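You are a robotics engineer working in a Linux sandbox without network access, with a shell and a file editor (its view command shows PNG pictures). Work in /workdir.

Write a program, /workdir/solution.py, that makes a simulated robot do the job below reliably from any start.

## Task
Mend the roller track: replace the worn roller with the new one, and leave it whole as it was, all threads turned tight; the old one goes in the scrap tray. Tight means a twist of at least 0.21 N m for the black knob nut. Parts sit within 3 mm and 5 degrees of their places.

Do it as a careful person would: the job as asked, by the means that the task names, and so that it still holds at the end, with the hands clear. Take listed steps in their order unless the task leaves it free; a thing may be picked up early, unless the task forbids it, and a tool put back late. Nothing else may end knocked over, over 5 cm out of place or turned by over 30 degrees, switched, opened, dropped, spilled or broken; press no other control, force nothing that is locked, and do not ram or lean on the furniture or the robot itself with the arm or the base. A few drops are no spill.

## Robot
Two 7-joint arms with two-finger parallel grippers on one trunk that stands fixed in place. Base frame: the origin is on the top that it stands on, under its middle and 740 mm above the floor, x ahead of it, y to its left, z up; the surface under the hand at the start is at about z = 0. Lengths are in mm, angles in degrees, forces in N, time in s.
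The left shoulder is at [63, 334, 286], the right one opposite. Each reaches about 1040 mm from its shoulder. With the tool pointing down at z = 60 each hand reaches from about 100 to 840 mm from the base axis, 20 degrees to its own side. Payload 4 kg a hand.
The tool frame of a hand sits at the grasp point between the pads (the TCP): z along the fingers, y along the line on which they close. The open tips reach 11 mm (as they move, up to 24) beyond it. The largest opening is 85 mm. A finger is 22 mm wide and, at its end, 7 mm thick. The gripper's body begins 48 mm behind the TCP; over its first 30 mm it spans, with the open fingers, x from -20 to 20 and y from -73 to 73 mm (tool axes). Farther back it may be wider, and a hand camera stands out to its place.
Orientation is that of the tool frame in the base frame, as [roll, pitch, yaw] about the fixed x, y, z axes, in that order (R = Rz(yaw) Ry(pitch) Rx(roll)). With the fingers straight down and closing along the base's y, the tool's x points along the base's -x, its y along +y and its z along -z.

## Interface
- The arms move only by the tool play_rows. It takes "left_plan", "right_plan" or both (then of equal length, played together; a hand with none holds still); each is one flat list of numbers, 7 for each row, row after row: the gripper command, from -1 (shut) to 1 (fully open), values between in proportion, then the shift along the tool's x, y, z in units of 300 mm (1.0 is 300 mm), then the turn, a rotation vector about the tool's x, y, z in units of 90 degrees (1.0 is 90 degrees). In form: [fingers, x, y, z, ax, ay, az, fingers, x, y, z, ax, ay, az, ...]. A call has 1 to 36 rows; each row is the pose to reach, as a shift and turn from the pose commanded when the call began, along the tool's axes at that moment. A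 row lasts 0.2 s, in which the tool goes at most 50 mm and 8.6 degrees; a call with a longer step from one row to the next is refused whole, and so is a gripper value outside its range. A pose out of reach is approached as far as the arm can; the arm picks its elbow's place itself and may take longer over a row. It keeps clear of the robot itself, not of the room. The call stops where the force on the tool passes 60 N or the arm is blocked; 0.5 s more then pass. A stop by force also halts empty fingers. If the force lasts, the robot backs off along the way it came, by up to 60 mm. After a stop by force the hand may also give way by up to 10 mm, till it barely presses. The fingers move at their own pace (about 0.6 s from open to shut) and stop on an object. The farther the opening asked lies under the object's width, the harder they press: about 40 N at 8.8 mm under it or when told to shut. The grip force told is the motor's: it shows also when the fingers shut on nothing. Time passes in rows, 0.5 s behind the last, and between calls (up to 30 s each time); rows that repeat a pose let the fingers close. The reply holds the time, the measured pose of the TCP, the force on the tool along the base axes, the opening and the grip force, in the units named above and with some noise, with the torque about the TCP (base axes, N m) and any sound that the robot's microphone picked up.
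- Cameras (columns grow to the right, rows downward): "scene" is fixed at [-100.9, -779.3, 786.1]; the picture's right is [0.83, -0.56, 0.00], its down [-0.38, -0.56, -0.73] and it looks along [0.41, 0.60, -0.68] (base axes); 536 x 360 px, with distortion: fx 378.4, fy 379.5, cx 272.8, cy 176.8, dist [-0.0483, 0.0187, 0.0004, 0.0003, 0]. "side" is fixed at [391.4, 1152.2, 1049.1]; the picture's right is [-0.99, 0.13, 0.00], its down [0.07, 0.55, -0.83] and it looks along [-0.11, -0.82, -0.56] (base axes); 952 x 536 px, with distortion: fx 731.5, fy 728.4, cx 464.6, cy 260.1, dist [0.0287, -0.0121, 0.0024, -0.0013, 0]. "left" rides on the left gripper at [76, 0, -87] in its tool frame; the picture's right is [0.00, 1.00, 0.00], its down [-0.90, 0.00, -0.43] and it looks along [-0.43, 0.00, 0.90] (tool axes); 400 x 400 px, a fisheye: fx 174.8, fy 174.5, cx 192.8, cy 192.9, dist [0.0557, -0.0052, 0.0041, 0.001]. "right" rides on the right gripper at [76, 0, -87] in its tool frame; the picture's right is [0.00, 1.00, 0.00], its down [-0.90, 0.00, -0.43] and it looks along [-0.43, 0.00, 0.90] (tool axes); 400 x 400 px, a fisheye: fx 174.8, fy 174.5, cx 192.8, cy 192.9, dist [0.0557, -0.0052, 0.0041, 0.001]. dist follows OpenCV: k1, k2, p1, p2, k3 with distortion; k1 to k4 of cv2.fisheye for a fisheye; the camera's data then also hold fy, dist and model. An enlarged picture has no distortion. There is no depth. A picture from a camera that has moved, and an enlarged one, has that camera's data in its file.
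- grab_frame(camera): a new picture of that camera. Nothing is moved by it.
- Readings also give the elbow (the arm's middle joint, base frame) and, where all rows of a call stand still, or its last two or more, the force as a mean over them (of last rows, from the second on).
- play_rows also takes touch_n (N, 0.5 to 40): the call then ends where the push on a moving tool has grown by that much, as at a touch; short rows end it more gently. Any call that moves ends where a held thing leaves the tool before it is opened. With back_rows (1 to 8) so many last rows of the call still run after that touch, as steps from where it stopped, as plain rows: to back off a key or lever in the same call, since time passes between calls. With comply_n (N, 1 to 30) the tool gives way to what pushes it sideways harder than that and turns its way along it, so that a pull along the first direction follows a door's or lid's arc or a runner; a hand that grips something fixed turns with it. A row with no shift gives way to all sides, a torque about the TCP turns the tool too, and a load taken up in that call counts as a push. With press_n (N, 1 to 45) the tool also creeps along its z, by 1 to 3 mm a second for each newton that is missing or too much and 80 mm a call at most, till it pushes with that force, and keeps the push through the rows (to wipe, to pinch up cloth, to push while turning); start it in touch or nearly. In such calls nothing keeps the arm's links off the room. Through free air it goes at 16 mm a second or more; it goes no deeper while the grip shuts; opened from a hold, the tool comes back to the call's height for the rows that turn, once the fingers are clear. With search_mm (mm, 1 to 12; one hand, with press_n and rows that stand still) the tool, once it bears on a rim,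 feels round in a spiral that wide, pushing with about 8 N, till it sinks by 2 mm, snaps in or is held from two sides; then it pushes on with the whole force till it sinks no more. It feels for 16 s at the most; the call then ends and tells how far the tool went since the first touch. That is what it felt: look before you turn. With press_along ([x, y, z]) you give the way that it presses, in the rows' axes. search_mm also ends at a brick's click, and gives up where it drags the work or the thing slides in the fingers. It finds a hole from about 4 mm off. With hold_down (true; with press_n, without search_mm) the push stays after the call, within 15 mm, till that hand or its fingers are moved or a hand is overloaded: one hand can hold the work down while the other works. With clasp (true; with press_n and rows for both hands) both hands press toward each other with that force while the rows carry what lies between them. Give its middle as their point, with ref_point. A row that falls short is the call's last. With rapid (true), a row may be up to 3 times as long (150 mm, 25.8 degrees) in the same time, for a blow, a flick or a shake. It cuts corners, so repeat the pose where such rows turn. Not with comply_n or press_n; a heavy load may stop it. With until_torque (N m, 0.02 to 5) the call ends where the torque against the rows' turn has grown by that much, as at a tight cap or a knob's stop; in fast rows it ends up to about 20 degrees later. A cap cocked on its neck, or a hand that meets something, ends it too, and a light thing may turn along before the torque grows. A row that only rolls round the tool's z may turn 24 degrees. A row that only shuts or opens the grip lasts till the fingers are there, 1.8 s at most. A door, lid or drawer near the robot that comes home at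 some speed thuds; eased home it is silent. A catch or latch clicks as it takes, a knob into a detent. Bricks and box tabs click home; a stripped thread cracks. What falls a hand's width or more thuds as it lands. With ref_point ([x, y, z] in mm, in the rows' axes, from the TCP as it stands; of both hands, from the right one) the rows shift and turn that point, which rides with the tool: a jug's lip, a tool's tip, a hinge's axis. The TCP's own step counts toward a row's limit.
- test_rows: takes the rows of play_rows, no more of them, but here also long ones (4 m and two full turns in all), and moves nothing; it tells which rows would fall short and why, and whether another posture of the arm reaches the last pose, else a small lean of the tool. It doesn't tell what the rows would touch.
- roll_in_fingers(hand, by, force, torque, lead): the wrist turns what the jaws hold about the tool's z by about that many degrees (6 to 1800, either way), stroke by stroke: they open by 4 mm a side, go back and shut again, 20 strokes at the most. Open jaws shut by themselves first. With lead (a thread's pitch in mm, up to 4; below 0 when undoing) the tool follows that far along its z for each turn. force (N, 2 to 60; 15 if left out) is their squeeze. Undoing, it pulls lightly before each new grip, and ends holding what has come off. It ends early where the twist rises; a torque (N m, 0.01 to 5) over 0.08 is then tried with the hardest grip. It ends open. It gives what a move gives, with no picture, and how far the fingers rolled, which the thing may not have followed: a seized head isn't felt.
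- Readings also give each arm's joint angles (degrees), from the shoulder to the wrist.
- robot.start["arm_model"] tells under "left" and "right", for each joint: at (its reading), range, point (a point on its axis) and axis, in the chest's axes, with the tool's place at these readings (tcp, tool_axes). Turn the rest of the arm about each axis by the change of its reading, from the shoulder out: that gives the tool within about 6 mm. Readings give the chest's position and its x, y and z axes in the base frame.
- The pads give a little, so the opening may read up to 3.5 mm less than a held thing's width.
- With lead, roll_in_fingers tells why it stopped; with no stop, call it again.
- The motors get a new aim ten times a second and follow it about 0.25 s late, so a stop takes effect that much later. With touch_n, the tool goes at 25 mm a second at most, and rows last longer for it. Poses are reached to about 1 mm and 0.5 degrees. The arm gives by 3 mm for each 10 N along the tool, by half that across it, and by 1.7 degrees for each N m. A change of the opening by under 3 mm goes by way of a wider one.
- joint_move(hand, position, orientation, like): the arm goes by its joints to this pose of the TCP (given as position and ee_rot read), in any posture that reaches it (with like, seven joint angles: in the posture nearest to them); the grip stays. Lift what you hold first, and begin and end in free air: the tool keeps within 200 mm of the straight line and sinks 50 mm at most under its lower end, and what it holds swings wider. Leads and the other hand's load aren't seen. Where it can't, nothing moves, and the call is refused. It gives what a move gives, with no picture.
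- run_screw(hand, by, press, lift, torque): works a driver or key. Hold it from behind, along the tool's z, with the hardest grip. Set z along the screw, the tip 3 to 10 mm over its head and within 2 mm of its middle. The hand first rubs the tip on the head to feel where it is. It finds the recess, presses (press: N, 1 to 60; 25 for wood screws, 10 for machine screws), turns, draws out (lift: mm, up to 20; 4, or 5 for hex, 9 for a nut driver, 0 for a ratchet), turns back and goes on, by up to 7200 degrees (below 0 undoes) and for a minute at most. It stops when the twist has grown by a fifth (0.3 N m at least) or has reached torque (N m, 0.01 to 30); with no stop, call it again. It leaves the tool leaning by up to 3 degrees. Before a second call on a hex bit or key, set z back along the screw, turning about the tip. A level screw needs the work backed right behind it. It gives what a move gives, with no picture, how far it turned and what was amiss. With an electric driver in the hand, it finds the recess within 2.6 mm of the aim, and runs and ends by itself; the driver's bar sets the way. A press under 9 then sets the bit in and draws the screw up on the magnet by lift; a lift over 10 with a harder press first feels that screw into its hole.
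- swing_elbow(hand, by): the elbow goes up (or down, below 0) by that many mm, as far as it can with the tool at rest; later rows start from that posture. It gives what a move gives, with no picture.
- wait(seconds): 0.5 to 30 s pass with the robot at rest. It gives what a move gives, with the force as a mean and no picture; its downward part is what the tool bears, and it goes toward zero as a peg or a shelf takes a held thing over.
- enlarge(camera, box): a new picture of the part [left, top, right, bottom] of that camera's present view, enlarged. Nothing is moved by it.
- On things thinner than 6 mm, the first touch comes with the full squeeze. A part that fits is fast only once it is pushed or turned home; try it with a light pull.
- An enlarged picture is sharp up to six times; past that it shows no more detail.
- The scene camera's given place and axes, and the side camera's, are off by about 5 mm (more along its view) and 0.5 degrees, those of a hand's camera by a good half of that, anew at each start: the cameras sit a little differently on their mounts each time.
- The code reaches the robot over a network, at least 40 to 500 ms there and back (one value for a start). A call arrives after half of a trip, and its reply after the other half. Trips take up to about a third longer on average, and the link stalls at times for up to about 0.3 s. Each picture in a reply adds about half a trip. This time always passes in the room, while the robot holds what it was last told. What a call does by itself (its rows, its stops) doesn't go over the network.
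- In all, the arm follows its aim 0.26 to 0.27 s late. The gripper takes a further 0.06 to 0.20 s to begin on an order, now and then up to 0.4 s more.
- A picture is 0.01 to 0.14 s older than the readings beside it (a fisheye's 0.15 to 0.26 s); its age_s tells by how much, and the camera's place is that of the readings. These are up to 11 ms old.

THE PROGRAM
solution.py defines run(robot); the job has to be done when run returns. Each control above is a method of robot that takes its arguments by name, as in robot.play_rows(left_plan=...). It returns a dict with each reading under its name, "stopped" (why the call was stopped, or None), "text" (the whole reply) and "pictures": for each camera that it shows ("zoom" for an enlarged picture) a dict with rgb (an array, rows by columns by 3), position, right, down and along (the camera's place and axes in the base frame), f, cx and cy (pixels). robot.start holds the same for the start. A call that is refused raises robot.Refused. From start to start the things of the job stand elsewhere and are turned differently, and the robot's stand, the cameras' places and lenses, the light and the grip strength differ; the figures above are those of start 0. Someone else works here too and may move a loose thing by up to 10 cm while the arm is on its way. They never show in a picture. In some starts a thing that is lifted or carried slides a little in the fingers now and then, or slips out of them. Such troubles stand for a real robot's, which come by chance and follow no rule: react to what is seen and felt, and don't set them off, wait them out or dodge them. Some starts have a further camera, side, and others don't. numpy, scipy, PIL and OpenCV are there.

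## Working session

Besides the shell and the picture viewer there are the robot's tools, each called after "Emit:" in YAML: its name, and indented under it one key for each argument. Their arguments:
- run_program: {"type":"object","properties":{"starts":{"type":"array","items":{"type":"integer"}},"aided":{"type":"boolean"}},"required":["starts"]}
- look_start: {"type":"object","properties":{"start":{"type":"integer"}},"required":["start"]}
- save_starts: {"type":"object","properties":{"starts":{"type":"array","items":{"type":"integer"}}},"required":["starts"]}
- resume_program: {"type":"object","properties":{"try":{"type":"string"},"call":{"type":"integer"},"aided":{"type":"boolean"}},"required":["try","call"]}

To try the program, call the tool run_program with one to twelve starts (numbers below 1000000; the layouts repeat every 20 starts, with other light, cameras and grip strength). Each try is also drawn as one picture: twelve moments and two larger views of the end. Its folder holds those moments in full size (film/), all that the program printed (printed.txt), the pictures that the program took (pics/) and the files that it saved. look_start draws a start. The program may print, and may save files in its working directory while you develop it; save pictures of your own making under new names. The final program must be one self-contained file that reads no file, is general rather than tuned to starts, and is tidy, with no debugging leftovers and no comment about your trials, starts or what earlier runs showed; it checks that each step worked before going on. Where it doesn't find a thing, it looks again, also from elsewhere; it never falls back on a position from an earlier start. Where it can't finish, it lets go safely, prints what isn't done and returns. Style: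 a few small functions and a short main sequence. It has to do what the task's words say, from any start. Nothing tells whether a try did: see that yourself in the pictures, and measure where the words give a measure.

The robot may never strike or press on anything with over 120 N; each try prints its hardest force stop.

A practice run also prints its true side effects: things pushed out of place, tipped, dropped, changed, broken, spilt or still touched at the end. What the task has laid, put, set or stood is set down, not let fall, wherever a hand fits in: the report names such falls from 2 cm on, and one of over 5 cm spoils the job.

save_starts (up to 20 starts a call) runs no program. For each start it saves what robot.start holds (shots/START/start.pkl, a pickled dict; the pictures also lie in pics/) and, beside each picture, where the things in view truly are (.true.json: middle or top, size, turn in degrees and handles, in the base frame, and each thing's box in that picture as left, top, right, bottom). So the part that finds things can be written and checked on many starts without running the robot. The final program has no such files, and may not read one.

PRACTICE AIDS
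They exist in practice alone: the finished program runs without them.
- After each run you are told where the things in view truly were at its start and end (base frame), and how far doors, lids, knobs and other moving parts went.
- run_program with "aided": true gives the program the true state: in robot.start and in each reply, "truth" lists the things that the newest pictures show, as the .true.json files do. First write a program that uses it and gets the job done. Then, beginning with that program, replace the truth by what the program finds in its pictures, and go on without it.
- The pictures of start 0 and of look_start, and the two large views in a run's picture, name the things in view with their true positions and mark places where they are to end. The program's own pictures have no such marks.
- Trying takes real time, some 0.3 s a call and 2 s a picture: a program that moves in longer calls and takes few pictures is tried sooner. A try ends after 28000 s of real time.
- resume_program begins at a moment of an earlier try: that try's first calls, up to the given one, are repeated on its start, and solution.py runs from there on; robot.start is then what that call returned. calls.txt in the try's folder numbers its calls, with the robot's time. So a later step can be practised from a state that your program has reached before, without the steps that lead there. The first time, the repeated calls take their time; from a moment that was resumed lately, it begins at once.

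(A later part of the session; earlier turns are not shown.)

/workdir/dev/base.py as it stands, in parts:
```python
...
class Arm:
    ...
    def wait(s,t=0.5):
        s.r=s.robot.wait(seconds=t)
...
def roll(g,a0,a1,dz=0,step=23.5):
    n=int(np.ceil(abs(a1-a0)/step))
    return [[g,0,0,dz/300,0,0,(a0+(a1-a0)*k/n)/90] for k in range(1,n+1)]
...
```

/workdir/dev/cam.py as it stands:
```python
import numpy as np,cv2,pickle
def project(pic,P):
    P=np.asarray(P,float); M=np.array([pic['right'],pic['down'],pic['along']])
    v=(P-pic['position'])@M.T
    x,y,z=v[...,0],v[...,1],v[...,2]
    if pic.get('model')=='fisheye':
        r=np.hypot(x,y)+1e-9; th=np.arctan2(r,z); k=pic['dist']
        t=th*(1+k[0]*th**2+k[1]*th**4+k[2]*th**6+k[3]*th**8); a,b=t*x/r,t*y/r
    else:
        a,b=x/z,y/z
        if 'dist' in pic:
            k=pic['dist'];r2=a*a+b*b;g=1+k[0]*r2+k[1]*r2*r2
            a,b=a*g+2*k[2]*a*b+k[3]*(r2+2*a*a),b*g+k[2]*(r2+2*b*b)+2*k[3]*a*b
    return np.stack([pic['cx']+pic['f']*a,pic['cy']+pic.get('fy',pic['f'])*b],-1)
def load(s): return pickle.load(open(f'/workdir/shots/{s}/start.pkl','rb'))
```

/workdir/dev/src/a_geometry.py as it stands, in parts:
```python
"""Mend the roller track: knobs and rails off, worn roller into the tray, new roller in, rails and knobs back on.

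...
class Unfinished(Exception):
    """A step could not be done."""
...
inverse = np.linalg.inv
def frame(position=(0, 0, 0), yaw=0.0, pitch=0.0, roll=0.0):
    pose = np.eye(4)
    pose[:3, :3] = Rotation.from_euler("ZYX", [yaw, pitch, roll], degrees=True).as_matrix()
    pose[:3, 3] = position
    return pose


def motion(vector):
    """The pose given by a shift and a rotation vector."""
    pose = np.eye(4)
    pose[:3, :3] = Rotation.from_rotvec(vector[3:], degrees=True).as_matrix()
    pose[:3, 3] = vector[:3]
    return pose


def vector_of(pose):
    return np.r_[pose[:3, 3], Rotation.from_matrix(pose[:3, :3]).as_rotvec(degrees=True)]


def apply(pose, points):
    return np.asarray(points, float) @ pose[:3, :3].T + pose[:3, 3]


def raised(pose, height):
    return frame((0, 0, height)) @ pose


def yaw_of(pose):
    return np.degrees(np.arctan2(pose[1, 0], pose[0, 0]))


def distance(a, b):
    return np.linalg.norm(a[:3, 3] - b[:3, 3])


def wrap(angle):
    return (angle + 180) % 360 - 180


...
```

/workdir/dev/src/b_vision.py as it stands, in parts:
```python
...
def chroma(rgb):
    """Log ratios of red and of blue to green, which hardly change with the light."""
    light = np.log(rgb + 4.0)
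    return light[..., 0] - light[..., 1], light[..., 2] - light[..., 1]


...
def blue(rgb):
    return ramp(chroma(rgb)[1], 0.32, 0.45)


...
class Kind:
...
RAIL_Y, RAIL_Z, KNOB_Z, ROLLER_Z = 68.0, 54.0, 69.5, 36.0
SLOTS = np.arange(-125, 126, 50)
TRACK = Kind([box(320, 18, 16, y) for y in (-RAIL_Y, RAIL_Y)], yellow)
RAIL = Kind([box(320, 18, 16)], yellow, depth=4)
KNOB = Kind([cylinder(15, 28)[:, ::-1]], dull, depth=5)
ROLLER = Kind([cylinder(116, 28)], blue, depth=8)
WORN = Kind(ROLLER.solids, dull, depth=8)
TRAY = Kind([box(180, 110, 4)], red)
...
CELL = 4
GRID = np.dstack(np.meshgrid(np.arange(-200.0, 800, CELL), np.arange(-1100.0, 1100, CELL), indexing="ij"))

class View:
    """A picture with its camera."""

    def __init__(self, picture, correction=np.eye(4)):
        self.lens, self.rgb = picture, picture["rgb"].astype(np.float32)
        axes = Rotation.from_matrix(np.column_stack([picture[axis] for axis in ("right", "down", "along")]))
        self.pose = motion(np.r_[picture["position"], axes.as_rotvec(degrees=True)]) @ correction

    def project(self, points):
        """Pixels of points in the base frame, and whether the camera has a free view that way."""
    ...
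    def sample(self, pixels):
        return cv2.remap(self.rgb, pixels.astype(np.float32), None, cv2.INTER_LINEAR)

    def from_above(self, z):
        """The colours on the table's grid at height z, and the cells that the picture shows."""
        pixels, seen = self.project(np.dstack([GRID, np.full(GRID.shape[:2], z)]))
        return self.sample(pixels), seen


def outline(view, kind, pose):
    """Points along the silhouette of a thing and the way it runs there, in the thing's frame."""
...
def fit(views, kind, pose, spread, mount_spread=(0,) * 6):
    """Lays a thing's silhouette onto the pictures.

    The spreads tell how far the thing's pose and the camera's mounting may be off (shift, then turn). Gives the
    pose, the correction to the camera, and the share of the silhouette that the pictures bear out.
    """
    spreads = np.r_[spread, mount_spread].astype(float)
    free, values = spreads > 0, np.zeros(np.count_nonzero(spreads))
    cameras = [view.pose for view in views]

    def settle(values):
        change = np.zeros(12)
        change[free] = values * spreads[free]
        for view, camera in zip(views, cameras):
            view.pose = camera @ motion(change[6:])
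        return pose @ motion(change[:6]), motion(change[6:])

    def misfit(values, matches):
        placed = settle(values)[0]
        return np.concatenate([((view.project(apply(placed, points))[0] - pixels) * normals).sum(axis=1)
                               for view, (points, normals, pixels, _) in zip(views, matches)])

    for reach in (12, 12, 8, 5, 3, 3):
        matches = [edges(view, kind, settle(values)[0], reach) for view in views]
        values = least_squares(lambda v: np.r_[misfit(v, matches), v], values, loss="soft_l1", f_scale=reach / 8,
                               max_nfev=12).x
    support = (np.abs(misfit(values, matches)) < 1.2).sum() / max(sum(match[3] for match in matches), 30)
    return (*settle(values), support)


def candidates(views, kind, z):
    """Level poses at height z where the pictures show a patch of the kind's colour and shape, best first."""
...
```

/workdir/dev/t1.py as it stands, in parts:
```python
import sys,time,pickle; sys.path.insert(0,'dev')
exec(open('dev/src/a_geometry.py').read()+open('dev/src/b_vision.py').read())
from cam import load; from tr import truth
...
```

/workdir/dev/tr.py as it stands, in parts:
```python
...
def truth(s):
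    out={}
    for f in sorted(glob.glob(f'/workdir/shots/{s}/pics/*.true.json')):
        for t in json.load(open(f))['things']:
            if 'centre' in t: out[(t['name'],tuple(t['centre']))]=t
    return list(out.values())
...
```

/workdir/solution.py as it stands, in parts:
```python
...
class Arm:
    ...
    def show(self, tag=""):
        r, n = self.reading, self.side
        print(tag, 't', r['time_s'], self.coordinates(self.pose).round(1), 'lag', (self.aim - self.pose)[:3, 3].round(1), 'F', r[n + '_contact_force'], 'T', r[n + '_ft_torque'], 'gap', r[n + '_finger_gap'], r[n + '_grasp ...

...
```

```bash
cd /workdir && python3 - <<'EOF'
import re
p='dev/src/b_vision.py'; s=open(p).read()
s=s.replace('''        pixels, seen = self.project(np.dstack([GRID, np.full(GRID.shape[:2], z)]))
        return self.sample(pixels), seen
''','''        pixels, seen = self.project(grid_at(z))
        if self.lens.get("model") == "fisheye":
            across, down = np.moveaxis((pixels - (self.lens["cx"], self.lens["cy"])) / self.lens["f"], -1, 0)
            seen &= (down < 0.04) | (abs(across) > 0.3 + 1.2 * down)        # the rest is behind the gripper
        return self.sample(pixels), seen
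''')
s=s.replace('''class View:''','''def grid_at(z):
    return np.dstack([GRID, np.full(GRID.shape[:2], z)])


class View:''')
open(p,'w').write(s)
EOF
cat > dev/src/c_room.py <<'EOF'

class Room:
    """How high things stand on the table, to find free places and clear ways."""

    def __init__(self, views, track):
        along, across, _ = np.moveaxis(abs(apply(inverse(track), grid_at(0))), -1, 0)
        beyond = apply(inverse(track), grid_at(0))[..., 1] - 95
        layers = [(np.dstack(chroma(rgb)), seen) for rgb, seen in (view.from_above(0) for view in views)]
        beside = (along < 400) & (across > 85) & (across < 200) & (beyond < 0)
        table = np.median(np.vstack([tint[seen & beside] for tint, seen in layers]), axis=0)
        bare = [seen & (np.linalg.norm(tint - table, axis=2) < 0.4 * np.linalg.norm(table)) for tint, seen in layers]
        taken = cv2.medianBlur(np.uint8(~np.any(bare, axis=0)), 3)
        leaflet = cv2.morphologyEx(taken & (beyond > 0), cv2.MORPH_OPEN, np.ones((25, 25)))
        x, y = np.moveaxis(GRID, -1, 0)
        self.top = np.max([np.where(taken, np.where(along < 470, 50, 120), -50),
                           np.where((along < 165) & (across < 82), 78, -50),
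                           np.where(leaflet, np.minimum(1.4 * beyond, 270), -50),
                           np.where((x < 82) & (abs(y) < 35), 105, -50),                    # the robot's bracket,
                           np.where(np.hypot(x, y) < 52, 400, -50),                         # its pole
                           np.where(np.hypot(x - 60, abs(y) - 330) < 50, 400, -50)], axis=0)    # and its arms' feet
        self.widened = {}

    def clear(self, points, radii, margin):
        """Which of these balls stay above the things on the table and margin mm away from them."""
        cells = np.clip(np.round((points[..., :2] - GRID[0, 0]) / CELL).astype(int), 0, np.array(self.top.shape) - 1)
        tops = np.zeros(points.shape[:-1])
        for k, radius in enumerate(radii):
            size = 2 * round((radius + margin) / CELL) + 1
            if size not in self.widened:
                disc = cv2.getStructuringElement(cv2.MORPH_ELLIPSE, (size, size))
                self.widened[size] = cv2.dilate(self.top.astype(np.float32), disc)
            tops[..., k] = self.widened[size][cells[..., k, 0], cells[..., k, 1]]
        return points[..., 2] - radii > tops

EOF
cat > dev/src/d_arm.py <<'EOF'

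# ---------------------------------------------------------------- the arm

DOWN = frame(roll=180)
WRIST = (0, 0, -310)
OPEN, SHUT = 38.0, 0.0
HAND = np.array([(0, -23, 13, 11), (0, 23, 13, 11), (0, -33, -22, 16), (0, 33, -22, 16), (0, -36, -62, 20),
                 (0, 36, -62, 20), (76, 0, -90, 22), (-58, 0, -95, 24), (0, 0, -120, 46), (0, 0, -200, 46),
                 (0, 0, -280, 46)], float)     # balls (x, y, z, radius) that fill the hand


def grip(kind, heading=0.0, lean=0.0, offset=0.0):
    """The tool's pose in a part's frame: the camera toward heading, the wrist leaning that way."""
    slant = np.sin(np.radians(lean))
    tips = frame((offset - 10 * slant, 0, 11 * abs(slant) - kind.depth), pitch=lean)
    return frame(yaw=heading) @ tips @ frame((0, 0, 23.5)) @ DOWN


class Arm:
    """One arm. Rows count from the pose last commanded, which no reading tells, so it is followed here as aim."""

    def __init__(self, robot, side):
        self.robot, self.side, self.reading = robot, side, robot.start
        self.shoulder = np.array([60, 330 if side == "left" else -330, 285.0])
        self.aim, self.checks, self.opening = self.pose, 1, 85.0
        self.correction = np.eye(4)

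    def read(self, name):
        return np.array(self.reading[f"{self.side}_{name}"], float)

    @property
    def pose(self):
        return frame(self.read("position"), *self.read("ee_rot")[::-1])

    def look(self):
        return View(self.robot.grab_frame(camera=self.side)["pictures"][self.side], self.correction)

    def azimuth(self, point):
        return np.degrees(np.arctan2(point[..., 1] - self.shoulder[1], point[..., 0] - self.shoulder[0]))

    def wrist_fits(self, wrists, heading):
        """Whether the elbow and the last joint are well inside their ranges."""
        span = np.linalg.norm(wrists - self.shoulder, axis=-1)
        return (span > 248) & (span < 715) & (abs(wrap(heading - self.azimuth(wrists))) < 150)

    def comfortable(self, *poses):
        return all(self.wrist_fits(apply(pose, WRIST), yaw_of(pose)) for pose in poses)

    def coordinates(self, pose):
        """Position, heading, lean and tilt, with the heading counted the way the last joint can turn."""
        angles = Rotation.from_matrix((pose @ DOWN)[:3, :3]).as_euler("ZYX", degrees=True)
        outward = self.azimuth(apply(pose, WRIST))
        return np.r_[pose[:3, 3], outward + wrap(angles[0] - outward), angles[1:]]

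    def way(self, *corners, step=35):
        """Poses, one for each row, that lead from the first corner through the others."""
        poses = []
        for a, b in itertools.pairwise(map(self.coordinates, corners)):
            count = int(max(np.linalg.norm((b - a)[:3]) / step, abs(b - a)[3:].sum() / 8)) + 1
            poses += [frame(c[:3], *c[3:]) @ DOWN for c in np.linspace(a, b, count + 1)[1:]]
        return poses

    def plan(self, poses, openings):
        rows, turn = [], np.zeros(3)
        for pose, opening in zip(poses, openings):
            shift, short = np.split(vector_of(inverse(self.aim) @ pose), 2)
            long = short * (1 - 360 / max(np.linalg.norm(short), 1e-6))
            turn = min(short, long, key=lambda option: np.linalg.norm(option - turn))
            rows.append([opening / 42.5 - 1, *shift / 300, *turn / 90])
        return {f"{self.side}_plan": np.round(rows, 6).ravel().tolist()}

    def reaches(self, poses):
        poses = poses[::-(len(poses) // 36 + 1)][::-1]
        return "every row is in reach" in self.robot.test_rows(**self.plan(poses, [self.opening] * 36))["text"]

    def follow(self, poses, openings=None, **options):
        """Plays the poses as rows. Gives False if something stopped the arm."""
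        openings = openings or [self.opening] * len(poses)
        for k in range(0, len(poses), 36):
            self.reading = self.robot.play_rows(**self.plan(poses[k:k + 36], openings[k:]), **options)
            self.aim, self.opening = poses[k:k + 36][-1], openings[k:k + 36][-1]
            if self.reading["stopped"] or "press_n" in options:
                self.aim, self.checks = self.pose, 1
                return not self.reading["stopped"]
        return True

    def glide(self, poses):
        """Follows poses through free air, and lets the reading at the end trim the aim."""
        arrived = self.follow(poses + poses[-1:])
        if not arrived or distance(self.aim, self.pose) > 8:
            self.aim, self.checks = self.pose, 1
            raise Unfinished("the arm did not get where it was sent")
        self.checks = min(self.checks + 1, 6)
        self.aim = self.aim @ motion(vector_of(inverse(self.aim) @ self.pose) / self.checks)

    def move(self, goal, step=35):
        self.glide(self.way(self.aim, goal, step=step))

    def feel(self, goal, force, step=5):
        """Moves slowly and stops at a touch. Gives False if there was one."""
        return self.follow(self.way(self.aim, goal, step=step), touch_n=force)

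    def feel_for_hole(self):
        down = (self.aim[:3, :3].T @ (0, 0, -1)).tolist()
        self.follow([self.aim] * 3, press_n=8, search_mm=4, press_along=down)

    def fingers(self, opening):
        self.follow([self.aim], [opening])

    def holds(self, kind):
        return -5 < self.read("finger_gap") - kind.size[1] < 2.5

    def twist(self, centre, count):
        """The torque against tightening about the upright axis through centre, as a mean of several readings."""
        torques = []
        for _ in range(count):
            self.reading = self.robot.wait(seconds=0.5)
            lever = (self.read("position") - centre) / 1000
            torques.append((self.read("ft_torque") + np.cross(lever, self.read("contact_force")))[2])
        return np.mean(torques)

    def unfold(self, pose):
        """Rises, then goes by the joints to a pose, with the elbow up."""
        self.follow([raised(self.aim, z) for z in np.linspace(0, max(380 - self.aim[2, 3], 0), 6)], [OPEN] * 6)
        sign = 1 if self.side == "right" else -1
        outward, heading = self.azimuth(pose[:3, 3]), self.coordinates(pose)[3]
        self.reading = self.robot.joint_move(
            hand=self.side, position=pose[:3, 3].tolist(),
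            orientation=Rotation.from_matrix(pose[:3, :3]).as_euler("xyz", degrees=True).tolist(),
            like=[sign * outward, 10, 0, 95, 0, 75, sign * (heading - outward)])
        self.aim, self.checks = pose, 6

EOF
cat > dev/src/e_job.py <<'EOF'

# ---------------------------------------------------------------- handling the parts

CARRY_Z = 100.0         # the height of a carried part's middle: just above the knobs
THREAD = 6.0            # how far a knob stands above its seat where its thread begins
TIGHT = 0.33            # N m; well above the 0.21 asked for


@dataclass(eq=False)
class Part:
    name: str
    kind: Kind
    pose: np.ndarray
    home: np.ndarray = None     # its place in the track
    seated: bool = True         # whether it is there now
    turns: float = 0.0          # degrees that a knob took to come off


def holds_for(kind):
    """Ways to hold a part, with what each costs: upright and in the middle is best."""
    if kind is KNOB:
        ways = itertools.product(range(0, 360, 45), (0, 15, 25, 32), (0,))
    elif kind is RAIL:
        ways = itertools.product((0, 180), (0, 15, 25, 32, 37), (0, 50))
    else:
        ways = itertools.product((0, 180), (0, 12, 20, -12), (0,))
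    return [(6 * abs(lean) + 4 * offset, grip(kind, heading, lean, offset)) for heading, lean, offset in ways]


def symmetries(kind):
    """Turns that leave a part looking the same, with what each costs. A rail goes back the way round it was."""
    if kind is KNOB:
        return [(0, frame(yaw=yaw)) for yaw in range(0, 360, 45)]
    if kind is RAIL:
        return [(0, frame())]
    return [(10 * abs(roll), frame(yaw=yaw, roll=roll)) for yaw in (0, 180) for roll in (0, -20, 20)]


def balls(kind, hold):
    """Balls in the tool's frame that fill the hand and the part in it."""
    length, width, _ = kind.size
    spine = apply(inverse(hold), np.outer(np.linspace(-1, 1, 11), ((length - width) / 2 + 12 * (width > 20), 0, 0)))
    return np.vstack([HAND, np.c_[spine, np.full(11, width / 2)]])


def above(pose, hold):
    """The tool's pose at carrying height over a part's pose."""
    return raised(pose, max(CARRY_Z - pose[2, 3], 20)) @ hold


def sweep(start, centre, angles):
    """Poses that turn a grip about the upright axis through centre. An upright hand only has to roll."""
    if start[2, 2] < -0.999:
        return [start @ frame(yaw=-angle) for angle in angles]
    return [frame(centre, angle) @ frame(-centre) @ start for angle in angles]


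def steps(first, last, step):
    return np.linspace(first, last, int(abs(last - first) / step) + 2)[1:]


class Bench:
    """The working arm and what it knows of the things on the table."""

    def __init__(self, arm, track):
        self.arm, self.track, self.room, self.parts, self.tray = arm, track, None, [], None

    # ---- getting about

    def route(self, start, goal, shape=HAND):
        """A way for the hand that is in reach and keeps clear of things, or None."""
        (x0, y0, z0), (x1, y1, z1) = start[:3, 3], goal[:3, 3]
        z = max(z0, z1)
        ends = frame((0, 0, z - z0)) @ start, frame((0, 0, z - z1)) @ goal
        for via in ([], [(x1, y0)], [(x0, y1)], [(self.track[0, 3] + 50, y) for y in (y0, y1)]):
            corners = [frame((x - x1, y - y1, 0)) @ ends[1] for x, y in via]
            poses = self.arm.way(start, ends[0], *corners, ends[1], goal, step=30)
            inner = [pose for pose in poses if min(distance(pose, end) for end in (start, *ends, goal)) > 35]
            if self.arm.comfortable(*poses) and (self.room is None or not inner or self.room.clear(
                    np.array([apply(pose, shape[:, :3]) for pose in inner]), shape[:, 3], 8).all()):
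                return poses
        return None

    def travel(self, goal):
        """Takes the empty hand to a pose, high above the table if there is no low way."""
        start = self.arm.aim
        high = [raised(pose, max(260 - pose[2, 3], 0)) for pose in (start, goal)]
        self.arm.glide(self.route(start, goal) or self.arm.way(start, *high, goal))

    def viewpoint(self, along, across, z, turn=0.0):
        """An upright pose over a point given in the track's frame, drawn into the arm's easy reach."""
        offset = (apply(self.track, (along, across, 0)) - self.arm.shoulder)[:2]
        offset *= np.clip(np.linalg.norm(offset), 215, 560) / np.linalg.norm(offset)
        position = np.r_[self.arm.shoulder[:2] + offset, z]
        return frame(position, self.arm.azimuth(position) + turn) @ DOWN

    def views_from(self, viewpoints):
        views = []
        for pose in viewpoints:
            self.travel(pose)
            views.append(self.arm.look())
        return views

    def survey(self, wide=False):
        """Looks over the table, from nearby or also from farther out, and maps what stands on it."""
        spots = [(-230, 0, 300), (0, -20, 300), (230, 0, 300)]
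        if wide:
            spots += [(400, -60, 330, -60), (100, 60, 330, 70), (-100, 60, 330, -70), (-400, -60, 330, 60)]
        viewpoints = [self.viewpoint(*spot) for spot in spots]
        if not wide and distance(viewpoints[-1], self.arm.aim) < distance(viewpoints[0], self.arm.aim):
            viewpoints.reverse()
        views = self.views_from(viewpoints)
        self.room = Room(views, self.track)
        return views

    # ---- finding things

    def calibrate(self):
        """Finds the track exactly, and with it how the hand's camera really sits. Gives a view from above."""
        views = self.views_from([self.viewpoint(0, -15, z, turn) for z, turn in
                                 ((300, 0), (165, -90), (165, 90), (165, 0))])
        self.track, self.arm.correction, support = fit(views, TRACK, self.track, (20, 20, 0.3, 0, 0, 5),
                                                       (4, 4, 4, 0.4, 0.4, 0.4))
        if support < 0.5:
            raise Unfinished("the track's rails could not be made out")
        return views[-1]

    def search(self, kind, near=None, ruled_out=()):
        """Looks over the table for a loose thing. Gives a rough pose."""
        others = [part.pose for part in self.parts if part.kind is kind and part.pose is not near]
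        for wide in (False, True):
            found = candidates(self.survey(wide), kind, 33 if kind is TRAY else kind.size[2])
            found = [raised(pose, 0 if kind is TRAY else -kind.size[2] / 2) for pose in found
                     if all(np.hypot(*(pose - other)[:2, 3]) > 22 for other in (*others, *ruled_out))]
            if found and near is None:
                return found[0]
            if found:
                pose = min(found, key=lambda pose: distance(pose, near))
                return pose @ frame(yaw=180 * (abs(wrap(yaw_of(pose) - yaw_of(near))) > 90))
        return None

    def measure(self, kind, guess, spread):
        """Fits a thing in a new picture from where the hand is. Gives its pose, or None if it is not there."""
        pose, _, support = fit([self.arm.look()], kind, guess, spread)
        return pose if support > 0.4 else None

    # ---- planning

    def free_spots(self, part, hold):
        """Poses on the bare table for a part held in this way, nearest first."""
        level = frame((0, 0, part.kind.size[2] / 2), yaw_of(part.pose))
        shape, tool = balls(part.kind, hold), level @ hold
        spots = grid_at(0)[::3, ::3].reshape(-1, 3)
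        spots = spots[self.arm.wrist_fits(spots + apply(tool, WRIST), yaw_of(tool))]
        spots = spots[apply(inverse(self.track), spots)[:, 1] < RAIL_Y + 10]
        for margin, cost in ((22, 0), (8, 300)):
            free = spots[self.room.clear(spots[:, None] + apply(tool, shape[:, :3]), shape[:, 3], margin).all(axis=1)]
            free = free[np.argsort(np.linalg.norm(free - part.pose[:3, 3], axis=1))]
            yield from ((cost, frame(spot) @ level) for spot in free[np.r_[0:4, 4:400:12][np.r_[0:4, 4:400:12] < len(free)]])

    def choose(self, part, places, holds):
        """The plainest way to take a part to one of the places: its pose as gripped, the hold and the place."""
        options = []
        for cost, hold in holds:
            sources = [(extra, part.pose @ turn) for extra, turn in symmetries(part.kind)
                       if self.arm.comfortable(part.pose @ turn @ hold)]
            for fee, target in places(part, hold) if sources else ():
                if self.arm.comfortable(target @ hold):
                    options += [(cost + extra + fee + self.effort(source @ hold, target @ hold), source, hold, target)
                                for extra, source in sources]
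        for _, source, hold, target in sorted(options, key=lambda option: option[0]):
            start = above(source, hold)
            poses = self.route(start, above(target, hold), balls(part.kind, hold))
            if poses and self.arm.reaches(self.arm.way(self.arm.aim, raised(start, 120), step=150)
                                          + [source @ hold, start, *poses, target @ hold]):
                return source, hold, target
        raise Unfinished(f"there is no way to move the {part.name}")

    def effort(self, pick, place):
        twisted = [abs(wrap(yaw_of(pose) - self.arm.azimuth(pose[:3, 3]))) for pose in (pick, place)]
        return distance(pick, place) + abs(wrap(yaw_of(pick) - yaw_of(place))) + sum(twisted) / 2

    def strokes(self, knob):
        """The grip in the middle of a stroke on a knob's stud, its lean, and half of the stroke's angle."""
        outward = self.arm.azimuth(knob.home[:3, 3]) - yaw_of(knob.home)
        for lean in (0, 10, 15, 20, 25, 30, 35):
            poses = {angle: knob.home @ grip(KNOB, outward + angle, lean) for angle in range(-140, 141, 10)}
            half = min([abs(angle) - 10 for angle, pose in poses.items() if not self.arm.comfortable(pose)]
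                       + [70 if lean else 140])
            there = self.arm.way(self.arm.aim, raised(poses[0], 120), step=150)
            if half >= 60 and self.arm.reaches(there + [poses[a] for a in (*range(0, half + 1, 10), 0, -half)]):
                return poses[0], lean, half
        raise Unfinished(f"the {knob.name} is out of reach")

    # ---- gripping and letting go

    def grasp(self, part, pick):
        """Goes down onto a part and shuts the fingers. Gives whether they hold it."""
        self.arm.feel(pick, force=6)
        if distance(self.arm.pose, pick) < 3.5:
            self.arm.fingers(SHUT)
            if self.arm.holds(part.kind):
                return True
        self.let_go()
        return False

    def let_go(self):
        self.arm.fingers(OPEN)
        self.arm.move(raised(self.arm.aim, max(125 - self.arm.aim[2, 3], 30)), step=20)

    def pick_up(self, part, source, hold):
        """Takes a last look at a loose part, grips it and lifts it. Gives whether it is in the hand."""
        self.travel(above(source, hold))
        if not part.seated:
            level = part.kind is KNOB
            seen = self.measure(part.kind, part.pose, (10, 10, 0 if level else 8, 0, 0 if level else 3, 0 if level else 10))
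            if seen is None:
                part.pose = self.search(part.kind, part.pose)
                if part.pose is None:
                    raise Unfinished(f"the {part.name} was not found")
                return False
            source, moved, part.pose = seen @ inverse(part.pose) @ source, distance(seen, part.pose), seen
            if moved > 12:
                return False
            self.arm.move(above(source, hold))
        if not self.grasp(part, source @ hold):
            part.seated = False
            return False
        return self.lift(part, above(source, hold))

    def lift(self, part, goal):
        part.seated = False
        if self.arm.feel(goal, force=20) and self.arm.holds(part.kind):
            return True
        self.let_go()
        return False

    def deliver(self, part, hold, target, snug):
        """Carries the held part to target and sets it down. Gives whether it got there."""
        arm, goal = self.arm, above(target, hold)
        arm.glide(self.route(arm.aim, goal, balls(part.kind, hold)) or arm.way(arm.aim, goal, step=25))
        for _ in range(3):
            part.pose = arm.pose @ inverse(hold)
            if not arm.holds(part.kind):
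                break
            seen = self.measure(part.kind, part.pose, (5, 0.3, 5, 0, 5, 0.3))
            if seen is not None and part.kind is not KNOB:
                hold = inverse(seen) @ arm.pose
            if self.lower(part, hold, target, snug):
                part.pose = target
                self.let_go()
                return True
            arm.move(above(target, hold), step=15)
        self.let_go()
        return False

    def lower(self, part, hold, target, snug):
        """Lowers the held part till it rests; if it is to fit snugly and sits on a rim, feels for the hole."""
        arm = self.arm
        arm.move(above(target, hold))
        arm.feel(raised(target, -5) @ hold, force=4, step=3)
        for _ in range(3 if snug else 0):
            if arm.holds(part.kind) and (arm.pose - target @ hold)[2, 3] > 4:
                arm.feel_for_hole()
        return arm.holds(part.kind) and (arm.pose - target @ hold)[2, 3] < 4

    def bring(self, part, places, snug=False):
        """Moves a part to one of the places, and starts over if it is lost or misses on the way."""
        for _ in range(8):
            source, hold, target = self.choose(part, places, holds_for(part.kind))
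            if self.pick_up(part, source, hold) and self.deliver(part, hold, target, snug):
                return
        raise Unfinished(f"the {part.name} could not be moved")

    # ---- the steps of the job

    def set_aside(self, part):
        self.survey()
        self.bring(part, self.free_spots)

    def unscrew(self, knob):
        """Turns a knob, stroke by stroke, till a light pull lifts it, and sets it on the table."""
        self.survey()
        arm, centre = self.arm, knob.home[:3, 3]
        middle, lean, half = self.strokes(knob)
        holds = [(0, grip(KNOB, heading, lean)) for heading in range(0, 360, 45)]
        _, hold, target = self.choose(knob, self.free_spots, holds)
        start, step = sweep(middle, centre, [-half])[0], 8.4 if lean else 23.5
        self.travel(raised(start, CARRY_Z - KNOB_Z))
        if not self.grasp(knob, start):
            raise Unfinished(f"the {knob.name} could not be gripped")
        while knob.turns < 360 * 2 * THREAD:
            turn = [start, *sweep(start, centre, steps(0, 2 * half, step))]
            back = turn[::-1] if knob.turns else []
            arm.follow(back + turn + [raised(turn[-1], 5)] * 2, [OPEN] * len(back) + [SHUT] * (len(turn) + 2))
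            knob.turns += 2 * half
            if (arm.aim - arm.pose)[2, 3] < 2 and arm.holds(KNOB):
                break
            start = raised(start, 2 * half / 360)
        else:
            raise Unfinished(f"the {knob.name} did not come off")
        if not (self.lift(knob, raised(arm.aim, CARRY_Z - KNOB_Z - THREAD - 5))
                and self.deliver(knob, hold, target, snug=False)):
            self.bring(knob, self.free_spots)

    def scrap(self, part):
        self.bring(part, lambda *_: [(0, raised(self.tray, 18 - self.tray[2, 3]))])

    def put_back(self, part):
        """Seats a rail or the new roller in the track and checks that it lies there."""
        for _ in range(3):
            self.bring(part, lambda *_: [(0, part.home)], snug=True)
            seen = self.measure(part.kind, part.home, (5, 5, 5, 0, 3, 3))
            if seen is not None and distance(seen, part.home) < 3:
                part.seated = True
                return
        raise Unfinished(f"the {part.name} does not sit in its place")

    def screw_on(self, knob):
        """Sets a knob on its stud, runs it down and feels its way up to the tightening torque."""
        self.bring(knob, lambda *_: [(0, raised(knob.home, THREAD))], snug=True)
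        arm, centre = self.arm, knob.home[:3, 3]
        middle, lean, half = self.strokes(knob)
        turned, nudges = 0.0, 0
        self.travel(raised(sweep(middle, centre, [half])[0], CARRY_Z - KNOB_Z))
        while turned < knob.turns + 720:
            start = raised(sweep(middle, centre, [half])[0], max(THREAD - 0.5 - turned / 360, 0))
            if not self.grasp(knob, start):
                break
            angle = 0.0
            while angle < 2 * half - 6:
                near_seat = turned + 2 * half > knob.turns - 2 * half - 90
                step = 6 if near_seat or nudges else 8.4 if lean else 23.5
                poses = sweep(start, centre, -steps(angle, angle + 5.9 if nudges else 2 * half, step))
                stopped = not arm.follow(poses, until_torque=0.3)
                angle = arm.coordinates(start)[3] - arm.coordinates(arm.pose)[3]
                twist = arm.twist(centre, 2) if nudges else 0
                if twist > TIGHT and arm.twist(centre, 4) > TIGHT - 0.03:
                    self.let_go()
                    if turned + angle < knob.turns - 2 * half - 360:
                        raise Unfinished(f"the {knob.name} jams on its thread")
                    knob.seated = True
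                    return
                nudges = 4 if stopped or twist > 0.1 else max(nudges - 1, 0)
            turned += angle
            arm.follow([arm.aim, *sweep(start, centre, -steps(angle, 0, 8.4 if lean else 23.5))], [OPEN] * 99)
        raise Unfinished(f"the {knob.name} does not tighten")


# ---------------------------------------------------------------- the job

def set_up(robot):
    """Finds the track, parks the farther arm and takes stock of the parts with the nearer one."""
    found = candidates([View(picture) for picture in robot.start["pictures"].values()], TRACK, RAIL_Z + 4)
    if not found:
        raise Unfinished("the track was not found")
    track = raised(found[0], -4)
    arm, other = sorted((Arm(robot, side) for side in ("left", "right")), key=lambda arm: abs(arm.shoulder[1] - track[1, 3]))
    if track[:2, 1] @ track[:2, 3] < 0:
        track = track @ frame(yaw=180)
    bench = Bench(arm, track)
    sign = np.sign(other.shoulder[1])
    other.unfold(frame((160, 680 * sign, 400), 75 * sign) @ DOWN)
    arm.unfold(bench.viewpoint(0, -15, 330))
    view = bench.calibrate()
    track = bench.track
    knobs, rails = [], []
    for name, y in (("near", -RAIL_Y), ("far", RAIL_Y)):
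        home = track @ frame((0, y, KNOB_Z - RAIL_Z))
        knobs.append(Part(f"{name} knob", KNOB, home, home))
        home = track @ frame((0, y, 0))
        rails.append(Part(f"{name} rail", RAIL, home, home))
    slots = [track @ frame((x, 0, ROLLER_Z - RAIL_Z), 90) for x in SLOTS]
    tops = np.linspace((-45, 0, 10), (45, 0, 10), 20)
    blues = [blue(view.sample(view.project(apply(slot, tops))[0][None])).mean() for slot in slots]
    slot = slots[int(np.argmin(blues))]
    worn = Part("worn roller", WORN, slot, slot)
    bench.parts = [*knobs, *rails, worn, *(Part("roller", ROLLER, pose) for pose in slots if pose is not slot)]
    new = Part("new roller", ROLLER, bench.search(ROLLER), slot, seated=False)
    bench.tray = bench.search(TRAY)
    bench.parts.append(new)
    return bench, knobs, rails, worn, new


def run(robot):
    bench, knobs, rails, worn, new = set_up(robot)
    for knob, rail in zip(knobs, rails):
        bench.unscrew(knob)
        bench.set_aside(rail)
    bench.scrap(worn)
    bench.put_back(new)
    for knob, rail in zip(knobs[::-1], rails[::-1]):
        bench.put_back(rail)
        bench.screw_on(knob)
    bench.travel(bench.viewpoint(0, 0, 300))
EOF
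cat > dev/src/z_debug.py <<'EOF'

# ======================= DEV ONLY =======================
import pickle, functools, traceback
np.set_printoptions(precision=1, suppress=True, linewidth=200)
_S = dict(n=0, arm=None, truth=None, depth=0)
def _pp(p): return 'None' if p is None else str(np.r_[p[:3, 3], Rotation.from_matrix(p[:3, :3]).as_euler('ZYX', degrees=True)])
def _t(): return '%6.1f' % (_S['arm'].reading['time_s'] if _S['arm'] else 0)
def _look(self):
    r = self.robot.grab_frame(camera=self.side); _S['truth'] = r.get('truth'); _S['n'] += 1
    pickle.dump(dict(pic=r['pictures'][self.side], truth=r.get('truth'), corr=self.correction, tool=self.pose, gap=self.read('finger_gap')), open('v%03d.pkl' % _S['n'], 'wb'))
    return View(r['pictures'][self.side], self.correction)
Arm.look = _look
_follow = Arm.follow
def _f(self, poses, openings=None, **o):
    _S['arm'] = self
    ok = _follow(self, poses, openings, **o); r = self.reading; n = self.side
    snd = [l for l in r['text'].split('\n') if 'sound' in l or 'hear' in l]
    if o or not ok or snd or VERBOSE:
        print(_t(), '   f', len(poses), list(o), self.coordinates(self.pose), 'lag', (poses[-1] - self.pose)[:3, 3], 'F', r[n + '_contact_force'], 'Tz', r[n + '_ft_torque'][2], 'gap', r[n + '_finger_gap'], (r['stopped'] or '')[:60], snd or '')
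    return ok
Arm.follow = _f
VERBOSE = False
_fit = fit
def fit(views, kind, pose, spread, mount_spread=(0,) * 6):
    out = _fit(views, kind, pose, spread, mount_spread)
    names = {id(RAIL): 'guide rail', id(KNOB): 'black knob nut', id(ROLLER): 'roller', id(WORN): 'worn roller', id(TRAY): 'scrap tray'}
    T = [t for t in _S['truth'] or [] if t['name'] == names.get(id(kind)) and 'centre' in t]
    t = min(T, key=lambda t: np.linalg.norm(t['centre'] - out[0][:3, 3])) if T else None
    print(_t(), '  fit v%03d' % _S['n'], names.get(id(kind), 'track'), 'guess', _pp(pose), '->', _pp(out[0]), 'sup %.2f' % out[2], t and ('TRUE', t['centre'], t['yaw'], t['tilt']), vector_of(out[1]).round(2).tolist() if any(mount_spread) else '')
    return out
def _trace(cls, name, show=None):
    f = getattr(cls, name)
    @functools.wraps(f)
    def g(self, *a, **k):
        label = a[0].name if a and isinstance(a[0], Part) else ''
        if show is None: print(_t(), '>', name, label)
        out = f(self, *a, **k)
        if show: print(_t(), ' ', name, label, show(self, a, out))
        return out
    setattr(cls, name, g)
for _n in ('unscrew', 'set_aside', 'scrap', 'put_back', 'screw_on', 'survey'): _trace(Bench, _n)
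_trace(Bench, 'choose', lambda s, a, o: 'pick %s place %s target %s' % (s.arm.coordinates(o[0] @ o[1]), s.arm.coordinates(o[2] @ o[1]), _pp(o[2])))
_trace(Bench, 'strokes', lambda s, a, o: o[1:])
_trace(Bench, 'search', lambda s, a, o: _pp(o))
for _n in ('pick_up', 'deliver', 'lower', 'lift'): _trace(Bench, _n, lambda s, a, o: o)
_trace(Arm, 'twist', lambda s, a, o: '%.2f' % o)
_reaches = Arm.reaches
def _r(self, poses):
    ok = _reaches(self, poses)
    if not ok:
        q = poses[::-(len(poses) // 36 + 1)][::-1]
        print('     unreachable', self.coordinates(poses[-1]), len(q), self.robot.test_rows(**self.plan(q, [self.opening] * 36))['text'][:260].replace('\n', ' '))
    return ok
Arm.reaches = _r
_run = run
def run(robot):
    try: _run(robot)
    except Exception: print(traceback.format_exc()[-900:]); msg = 'FAILED'
    else: msg = 'END'
    print('.\n' * 1500 + msg)
EOF
cat > dev/build.sh <<'EOF'
#!/bin/bash
cd /workdir/dev/src
cat a_geometry.py b_vision.py c_room.py d_arm.py e_job.py > ../../solution.py
[ "$1" != final ] && cat z_debug.py >> ../../solution.py
python3 -c "import ast;ast.parse(open('/workdir/solution.py').read())" && wc -l ../../solution.py
EOF
chmod +x dev/build.sh; dev/build.sh; python3 --version
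```

```text
872 ../../solution.py
Python 3.13.15
```

```bash
cd /workdir && sed -i "s|print('.\\\\n' \* 1500 + msg)|print(' ' * 2500 + msg)|" dev/src/z_debug.py && tail -3 dev/src/z_debug.py && dev/build.sh && (python3 -m pyflakes solution.py 2>&1 | head); cat > dev/mock.py <<'EOF'
"""A crude kinematic stand-in for the robot: only for catching Python errors and looking at plans."""
import sys,os,importlib.util,itertools; sys.path.insert(0,'/workdir/dev')
import numpy as np,cv2
from cam import load; from tr import truth
spec=importlib.util.spec_from_file_location('sol','/workdir/solution.py'); S=importlib.util.module_from_spec(spec); sys.modules['sol']=S; spec.loader.exec_module(S)
from scipy.spatial.transform import Rotation as Rot
class Refused(Exception): pass
class Mock:
    Refused=Refused
    def __init__(s,k):
        s.start=d=load(k); s.t=0; s.calls=0
        s.P={n:S.frame(d[n+'_position'],*d[n+'_ee_rot'][::-1]) for n in ('left','right')}
        s.cmd=dict(s.P); s.gap={'left':85,'right':85}; s.held=None; s.tz=0
        s.mount={n:S.inverse(s.P[n])@S.View(d['pictures'][n]).pose for n in s.P}
        T=truth(k); s.obj=[]; c=np.mean([t['centre'] for t in T if t['name']=='black knob nut'],0); s.c=c
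        add=lambda name,solid,col,pose,w=0:s.obj.append(dict(name=name,solid=solid,col=col,pose=pose,w=w,turn=0))
        add('frame',S.box(320,154,20),(120,120,125),S.frame((c[0],c[1],10),-90))
        for y in (-68,68):
            add('wall',S.box(320,18,20),(150,150,150),S.frame((c[0]+y,c[1],36),-90))
            add('rail',S.RAIL.solids[0],(190,160,50),S.frame((c[0]+y,c[1],54),-90),18)
            add('knob',S.KNOB.solids[0],(45,45,48),S.frame((c[0]+y,c[1],69.5),-90),27); s.obj[-1]['home']=s.obj[-1]['pose']
        for y in S.SLOTS: add('roller',S.ROLLER.solids[0],(80,72,66) if y==-75 else (50,85,175),S.frame((c[0],c[1]+y,36)),28)
        for t in T:
            if t['name']=='roller' and t['centre'][2]<32:
                add('roller',S.ROLLER.solids[0],(50,85,175),S.frame(t['centre'],t['yaw']+90),28); add('rest',S.box(160,60,8),(170,170,175),S.frame((*t['centre'][:2],4),t['yaw']+90))
            if t['name']=='leaflet': add('leaflet',np.array([(x,y,z) for x in(-210,210) for y,z in((-96,0),(96,0),(96,265))],float),(220,220,215),S.frame((*t['centre'][:2],0),t['yaw']))
        tr=[t for t in T if t['name']=='scrap tray'] or [dict(centre=(c[0]+10,c[1]-300),yaw=-90)]
        add('tray',S.box(180,110,4),(170,50,50),S.frame((*tr[0]['centre'][:2],33),tr[0]['yaw']+90)); s.obj[-1]['low']=1
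    def read(s,stopped=None):
        r=dict(stopped=stopped,text='',time_s=s.t); s.calls+=1
        for n in s.P:
            r.update({n+'_position':s.P[n][:3,3].tolist(),n+'_ee_rot':Rot.from_matrix(s.P[n][:3,:3]).as_euler('xyz',degrees=True).tolist(),n+'_finger_gap':s.gap[n],n+'_contact_force':[0,0,0],n+'_ft_torque':[0,0,s.tz]})
        return r
    def wait(s,seconds): s.t+=seconds+.3; return s.read()
    def joint_move(s,hand,position,orientation,like): s.P[hand]=s.cmd[hand]=S.frame(position,*orientation[::-1]); s.t+=8; return s.read()
    def test_rows(s,**k): assert len(list(k.values())[0])<=36*7; return dict(text='every row is in reach')
    def play_rows(s,left_plan=None,right_plan=None,touch_n=None,until_torque=None,press_n=None,**k):
        n='left' if left_plan else 'right'; rows=np.reshape(left_plan or right_plan,(-1,7)); assert len(rows)<=36
        base=s.cmd[n]; last=np.eye(4); s.t+=.8
        for r in rows:
            M=S.motion(np.r_[r[1:4]*300,r[4:]*90]); d=S.vector_of(S.inverse(last)@M); last=M; s.t+=.2
            roll=np.abs(d[:5]).max()<1e-2
            if np.linalg.norm(d[:3])>50 or np.linalg.norm(d[3:])>(24 if roll else 8.6): raise Refused(str(d))
            new=base@M; dyaw=S.wrap(S.yaw_of(new)-S.yaw_of(s.cmd[n])); s.cmd[n]=s.P[n]=new; g=(r[0]+1)*42.5
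            if g>30: 
                if s.held and s.held['name']=='knob' and S.distance(s.held['pose'],s.held['home'])<14 and s.held['turn']>=2100: s.held['turn']=2099; s.held['pose']=S.raised(s.held['home'],6)
                s.held=None; s.gap[n]=g; s.tz=0
            elif not s.held:
                tip=S.apply(new,(0,0,19)); o=[o for o in s.obj if o['w'] and (abs(S.apply(S.inverse(o['pose']),tip))<np.ptp(o['solid'],axis=0)/2+4).all()]
                if o: s.held=o[0]; s.rel=S.inverse(new)@o[0]['pose']
                s.gap[n]=o[0]['w'] if o else 0
            h=s.held
            if h and h['name']=='knob' and h['turn']<2100:
                h['turn']+=dyaw; h['pose']=S.raised(h['home'],h['turn']/360); s.tz=max(0,-h['turn']*.01) if dyaw<=0 else 0
                s.P[n]=S.raised(new,(h['pose']-new@s.rel)[2,3]*.8)
                if until_torque and s.tz>until_torque: s.cmd[n]=s.P[n]; return s.read('torque')
            elif h: h['pose']=new@s.rel
        return s.read()
    def grab_frame(s,camera):
        cam=s.P[camera]@s.mount[camera]; pic=dict(s.start['pictures'][camera],position=cam[:3,3],right=cam[:3,0],down=cam[:3,1],along=cam[:3,2]); v=S.View(pic)
        im=np.zeros((400,400,3),np.uint8); im[:]=(75,120,148)
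        for o in sorted(s.obj,key=lambda o:0 if o.get('low') else o['pose'][2,3]):
            pts,_=S.outline(v,S.Kind([o['solid']],None),o['pose']); px,_=v.project(S.apply(o['pose'],pts))
            cv2.fillPoly(im,[(px*16).astype(np.int32)],o['col'],cv2.LINE_AA,4)
        pic['rgb']=im; s.t+=.5; return dict(pictures={camera:pic})
if __name__=='__main__':
    os.makedirs('/tmp/mock',exist_ok=True); os.chdir('/tmp/mock')
    for k in sys.argv[1:]:
        m=Mock(int(k)); print('=====',k); S._S['n']=0; S.run(m); print('time',m.t,'calls',m.calls)
EOF
time python3 dev/mock.py 14 | sed 's/  */ /g' | grep -v "twist\| f " | cut -c1-220
```

```text
    except Exception: print(traceback.format_exc()[-900:]); msg = 'FAILED'
    else: msg = 'END'
    print(' ' * 2500 + msg)
872 ../../solution.py
python3.13: No module named pyflakes
===== 14
 37.7 fit v004 track guess [ 240. -312. 54. -88. 0. 0.] -> [ 240.2 -310. 54. -90. 0. 0. ] sup 0.94 None [-0.01, -0.36, 1.32, -0.04, 0.01, -0.01]
 37.7 > survey 
 49.0 search [336. -44. 14. 168. 0. 0.]
 49.0 > survey 
 58.1 search [ 248. -608. 33. 0. 0. 0.]
 58.1 > unscrew near knob
 58.1 > survey 
 67.2 strokes near knob (30, 60)
 67.2 choose near knob pick [ 177. -305.2 90.4 45. 30. -0. ] place [140.8 -63.2 28.4 45. 30. -0. ] target [136. -68. 7.5 -90. 0. 0. ]
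 210.1 lift near knob True
 213.3 fit v014 black knob nut guess [136. -68. 100. -90. 0. -0.] -> [137. -67.1 100.2 -90. -1. -0. ] sup 1.00 None 
 222.4 lower near knob True
 225.6 deliver near knob True
 225.6 > set_aside near rail
 225.6 > survey 
 236.0 choose near rail pick [ 172.2 -252.9 75.8 90. 32. -0. ] place [184. 97.2 29.8 90. 32. -0. ] target [184. 40. 8. -90. 0. 0.]
 249.9 lift near rail True
 249.9 pick_up near rail True
 253.7 fit v018 guide rail guess [184. 40. 100. -90. 0. -0.] -> [183.8 39.3 101.4 -90. -0.5 -0. ] sup 1.00 None 
 262.8 lower near rail True
 266.0 deliver near rail True
 266.0 > unscrew far knob
 266.0 > survey 
 277.2 strokes far knob (0, 140)
 277.2 choose far knob pick [ 308.2 -310. 88. -90. 0. 0. ] place [ 292. -524. 26. -90. 0. -0.] target [ 292. -524. 7.5 -90. 0. 0. ]
 335.9 lift far knob True
 343.3 fit v022 black knob nut guess [ 292. -524. 100. -90. -0. -0.] -> [ 291.9 -526.1 101.6 -90. 0.5 -0. ] sup 0.76 None 
 352.4 lower far knob True
 355.6 deliver far knob True
 355.6 > set_aside far rail
 355.6 > survey 
 366.2 choose far rail pick [ 308.2 -310. 73.5 -90. 0. 0. ] place [ 88. -704. 27.5 -90. 0. -0. ] target [ 88. -704. 8. -90. 0. 0.]
 379.7 lift far rail True
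 379.7 pick_up far rail True
 384.3 fit v026 guide rail guess [ 88. -704. 100. -90. -0. -0.] -> [ 87.8 -718. 103.6 -90. 0.7 0. ] sup 1.00 None 
 393.4 lower far rail True
 396.6 deliver far rail True
 396.6 > scrap worn roller
 396.6 choose worn roller pick [ 243. -385. 53.3 -0. 12. -0. ] place [ 250.8 -608. 35.3 -0. 12. -0. ] target [ 248. -608. 18. 0. 0. 0.]
 408.4 lift worn roller True
 408.4 pick_up worn roller True
 411.4 fit v027 worn roller guess [ 248. -608. 100. 0. 0. 0.] -> [ 248.5 -608. 101.1 0. -0.5 0. ] sup 1.00 None 
 419.9 lower worn roller True
 422.9 deliver worn roller True
 422.9 > put_back new roller
 422.9 choose new roller pick [338.7 -44.6 31.3 -12. 12. -0. ] place [ 243. -385. 53.3 -0. 12. -0. ] target [ 240.2 -385. 36. -0. 0. 0. ]
 428.3 fit v028 roller guess [336. -44. 14. 168. 0. 0.] -> [339.2 -43.5 32.5 172.8 2.8 0.1] sup 1.00 None 
 428.3 pick_up new roller False
 428.3 choose new roller pick [341.2 -43.7 49.8 -7.2 9.2 -0.1] place [ 243. -385. 53.3 -0. 12. -0. ] target [ 240.2 -385. 36. -0. 0. 0. ]
 430.4 fit v029 roller guess [339.2 -43.5 32.5 172.8 2.8 0.1] -> [339.3 -43.2 33. 173. 3.5 0.1] sup 1.00 None 
 440.3 lift new roller True
 440.3 pick_up new roller True
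 444.1 fit v030 roller guess [ 240.2 -385. 100. -0. -0. -0. ] -> [ 239.4 -385. 96.5 0. 2.8 0. ] sup 1.00 None 
 451.2 lower new roller True
 454.0 deliver new roller True
 454.0 fit v031 roller guess [ 240.2 -385. 36. -0. 0. 0. ] -> [ 236.7 -385. 31.3 -0. -13.9 0. ] sup 0.84 None 
 454.0 choose new roller pick [ 243. -385. 53.3 -0. 12. -0. ] place [ 243. -385. 53.3 -0. 12. -0. ] target [ 240.2 -385. 36. -0. 0. 0. ]
 456.1 fit v032 roller guess [ 240.2 -385. 36. -0. 0. 0. ] -> [ 234.6 -385. 36.5 0. 2.3 0. ] sup 0.75 None 
 465.6 lift new roller True
 465.6 pick_up new roller True
 467.2 fit v033 roller guess [ 240.2 -385. 100. -0. -0. -0. ] -> [ 245.9 -385. 94.6 -0. -2.2 0. ] sup 1.00 None 
 474.3 lower new roller True
 477.1 deliver new roller True
 477.1 fit v034 roller guess [ 240.2 -385. 36. -0. 0. 0. ] -> [ 235.4 -385. 37. 0. 2.4 0. ] sup 0.77 None 
 477.1 choose new roller pick [ 243. -385. 53.3 -0. 12. -0. ] place [ 243. -385. 53.3 -0. 12. -0. ] target [ 240.2 -385. 36. -0. 0. 0. ]
 479.2 fit v035 roller guess [ 240.2 -385. 36. -0. 0. 0. ] -> [ 234.6 -385. 36.6 0. 2.2 0. ] sup 0.75 None 
 488.7 lift new roller True
 488.7 pick_up new roller True
 490.3 fit v036 roller guess [ 240.2 -385. 100. -0. -0. -0. ] -> [ 246. -385. 94.5 -0. -2.4 0. ] sup 1.00 None 
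 497.4 lower new roller True
 500.2 deliver new roller True
 500.2 fit v037 roller guess [ 240.2 -385. 36. -0. 0. 0. ] -> [ 235.2 -385. 37.1 0. 2.6 0. ] sup 0.77 None 
Traceback (most recent call last):
 File "/workdir/solution.py", line 869, in run
 try: _run(robot)
 ~~~~^^^^^^^
 File "/workdir/solution.py", line 808, in run
 bench.put_back(new)
 ~~~~~~~~~~~~~~^^^^^
 File "/workdir/solution.py", line 849, in g
 out = f(self, *a, **k)
 File "/workdir/solution.py", line 734, in put_back
 raise Unfinished(f"the {part.name} does not sit in its place")
sol.Unfinished: the new roller does not sit in its place

 FAILED
time 500.6999999999861 calls 128
real	0m11.392s
user	0m10.840s
sys	0m0.465s
```

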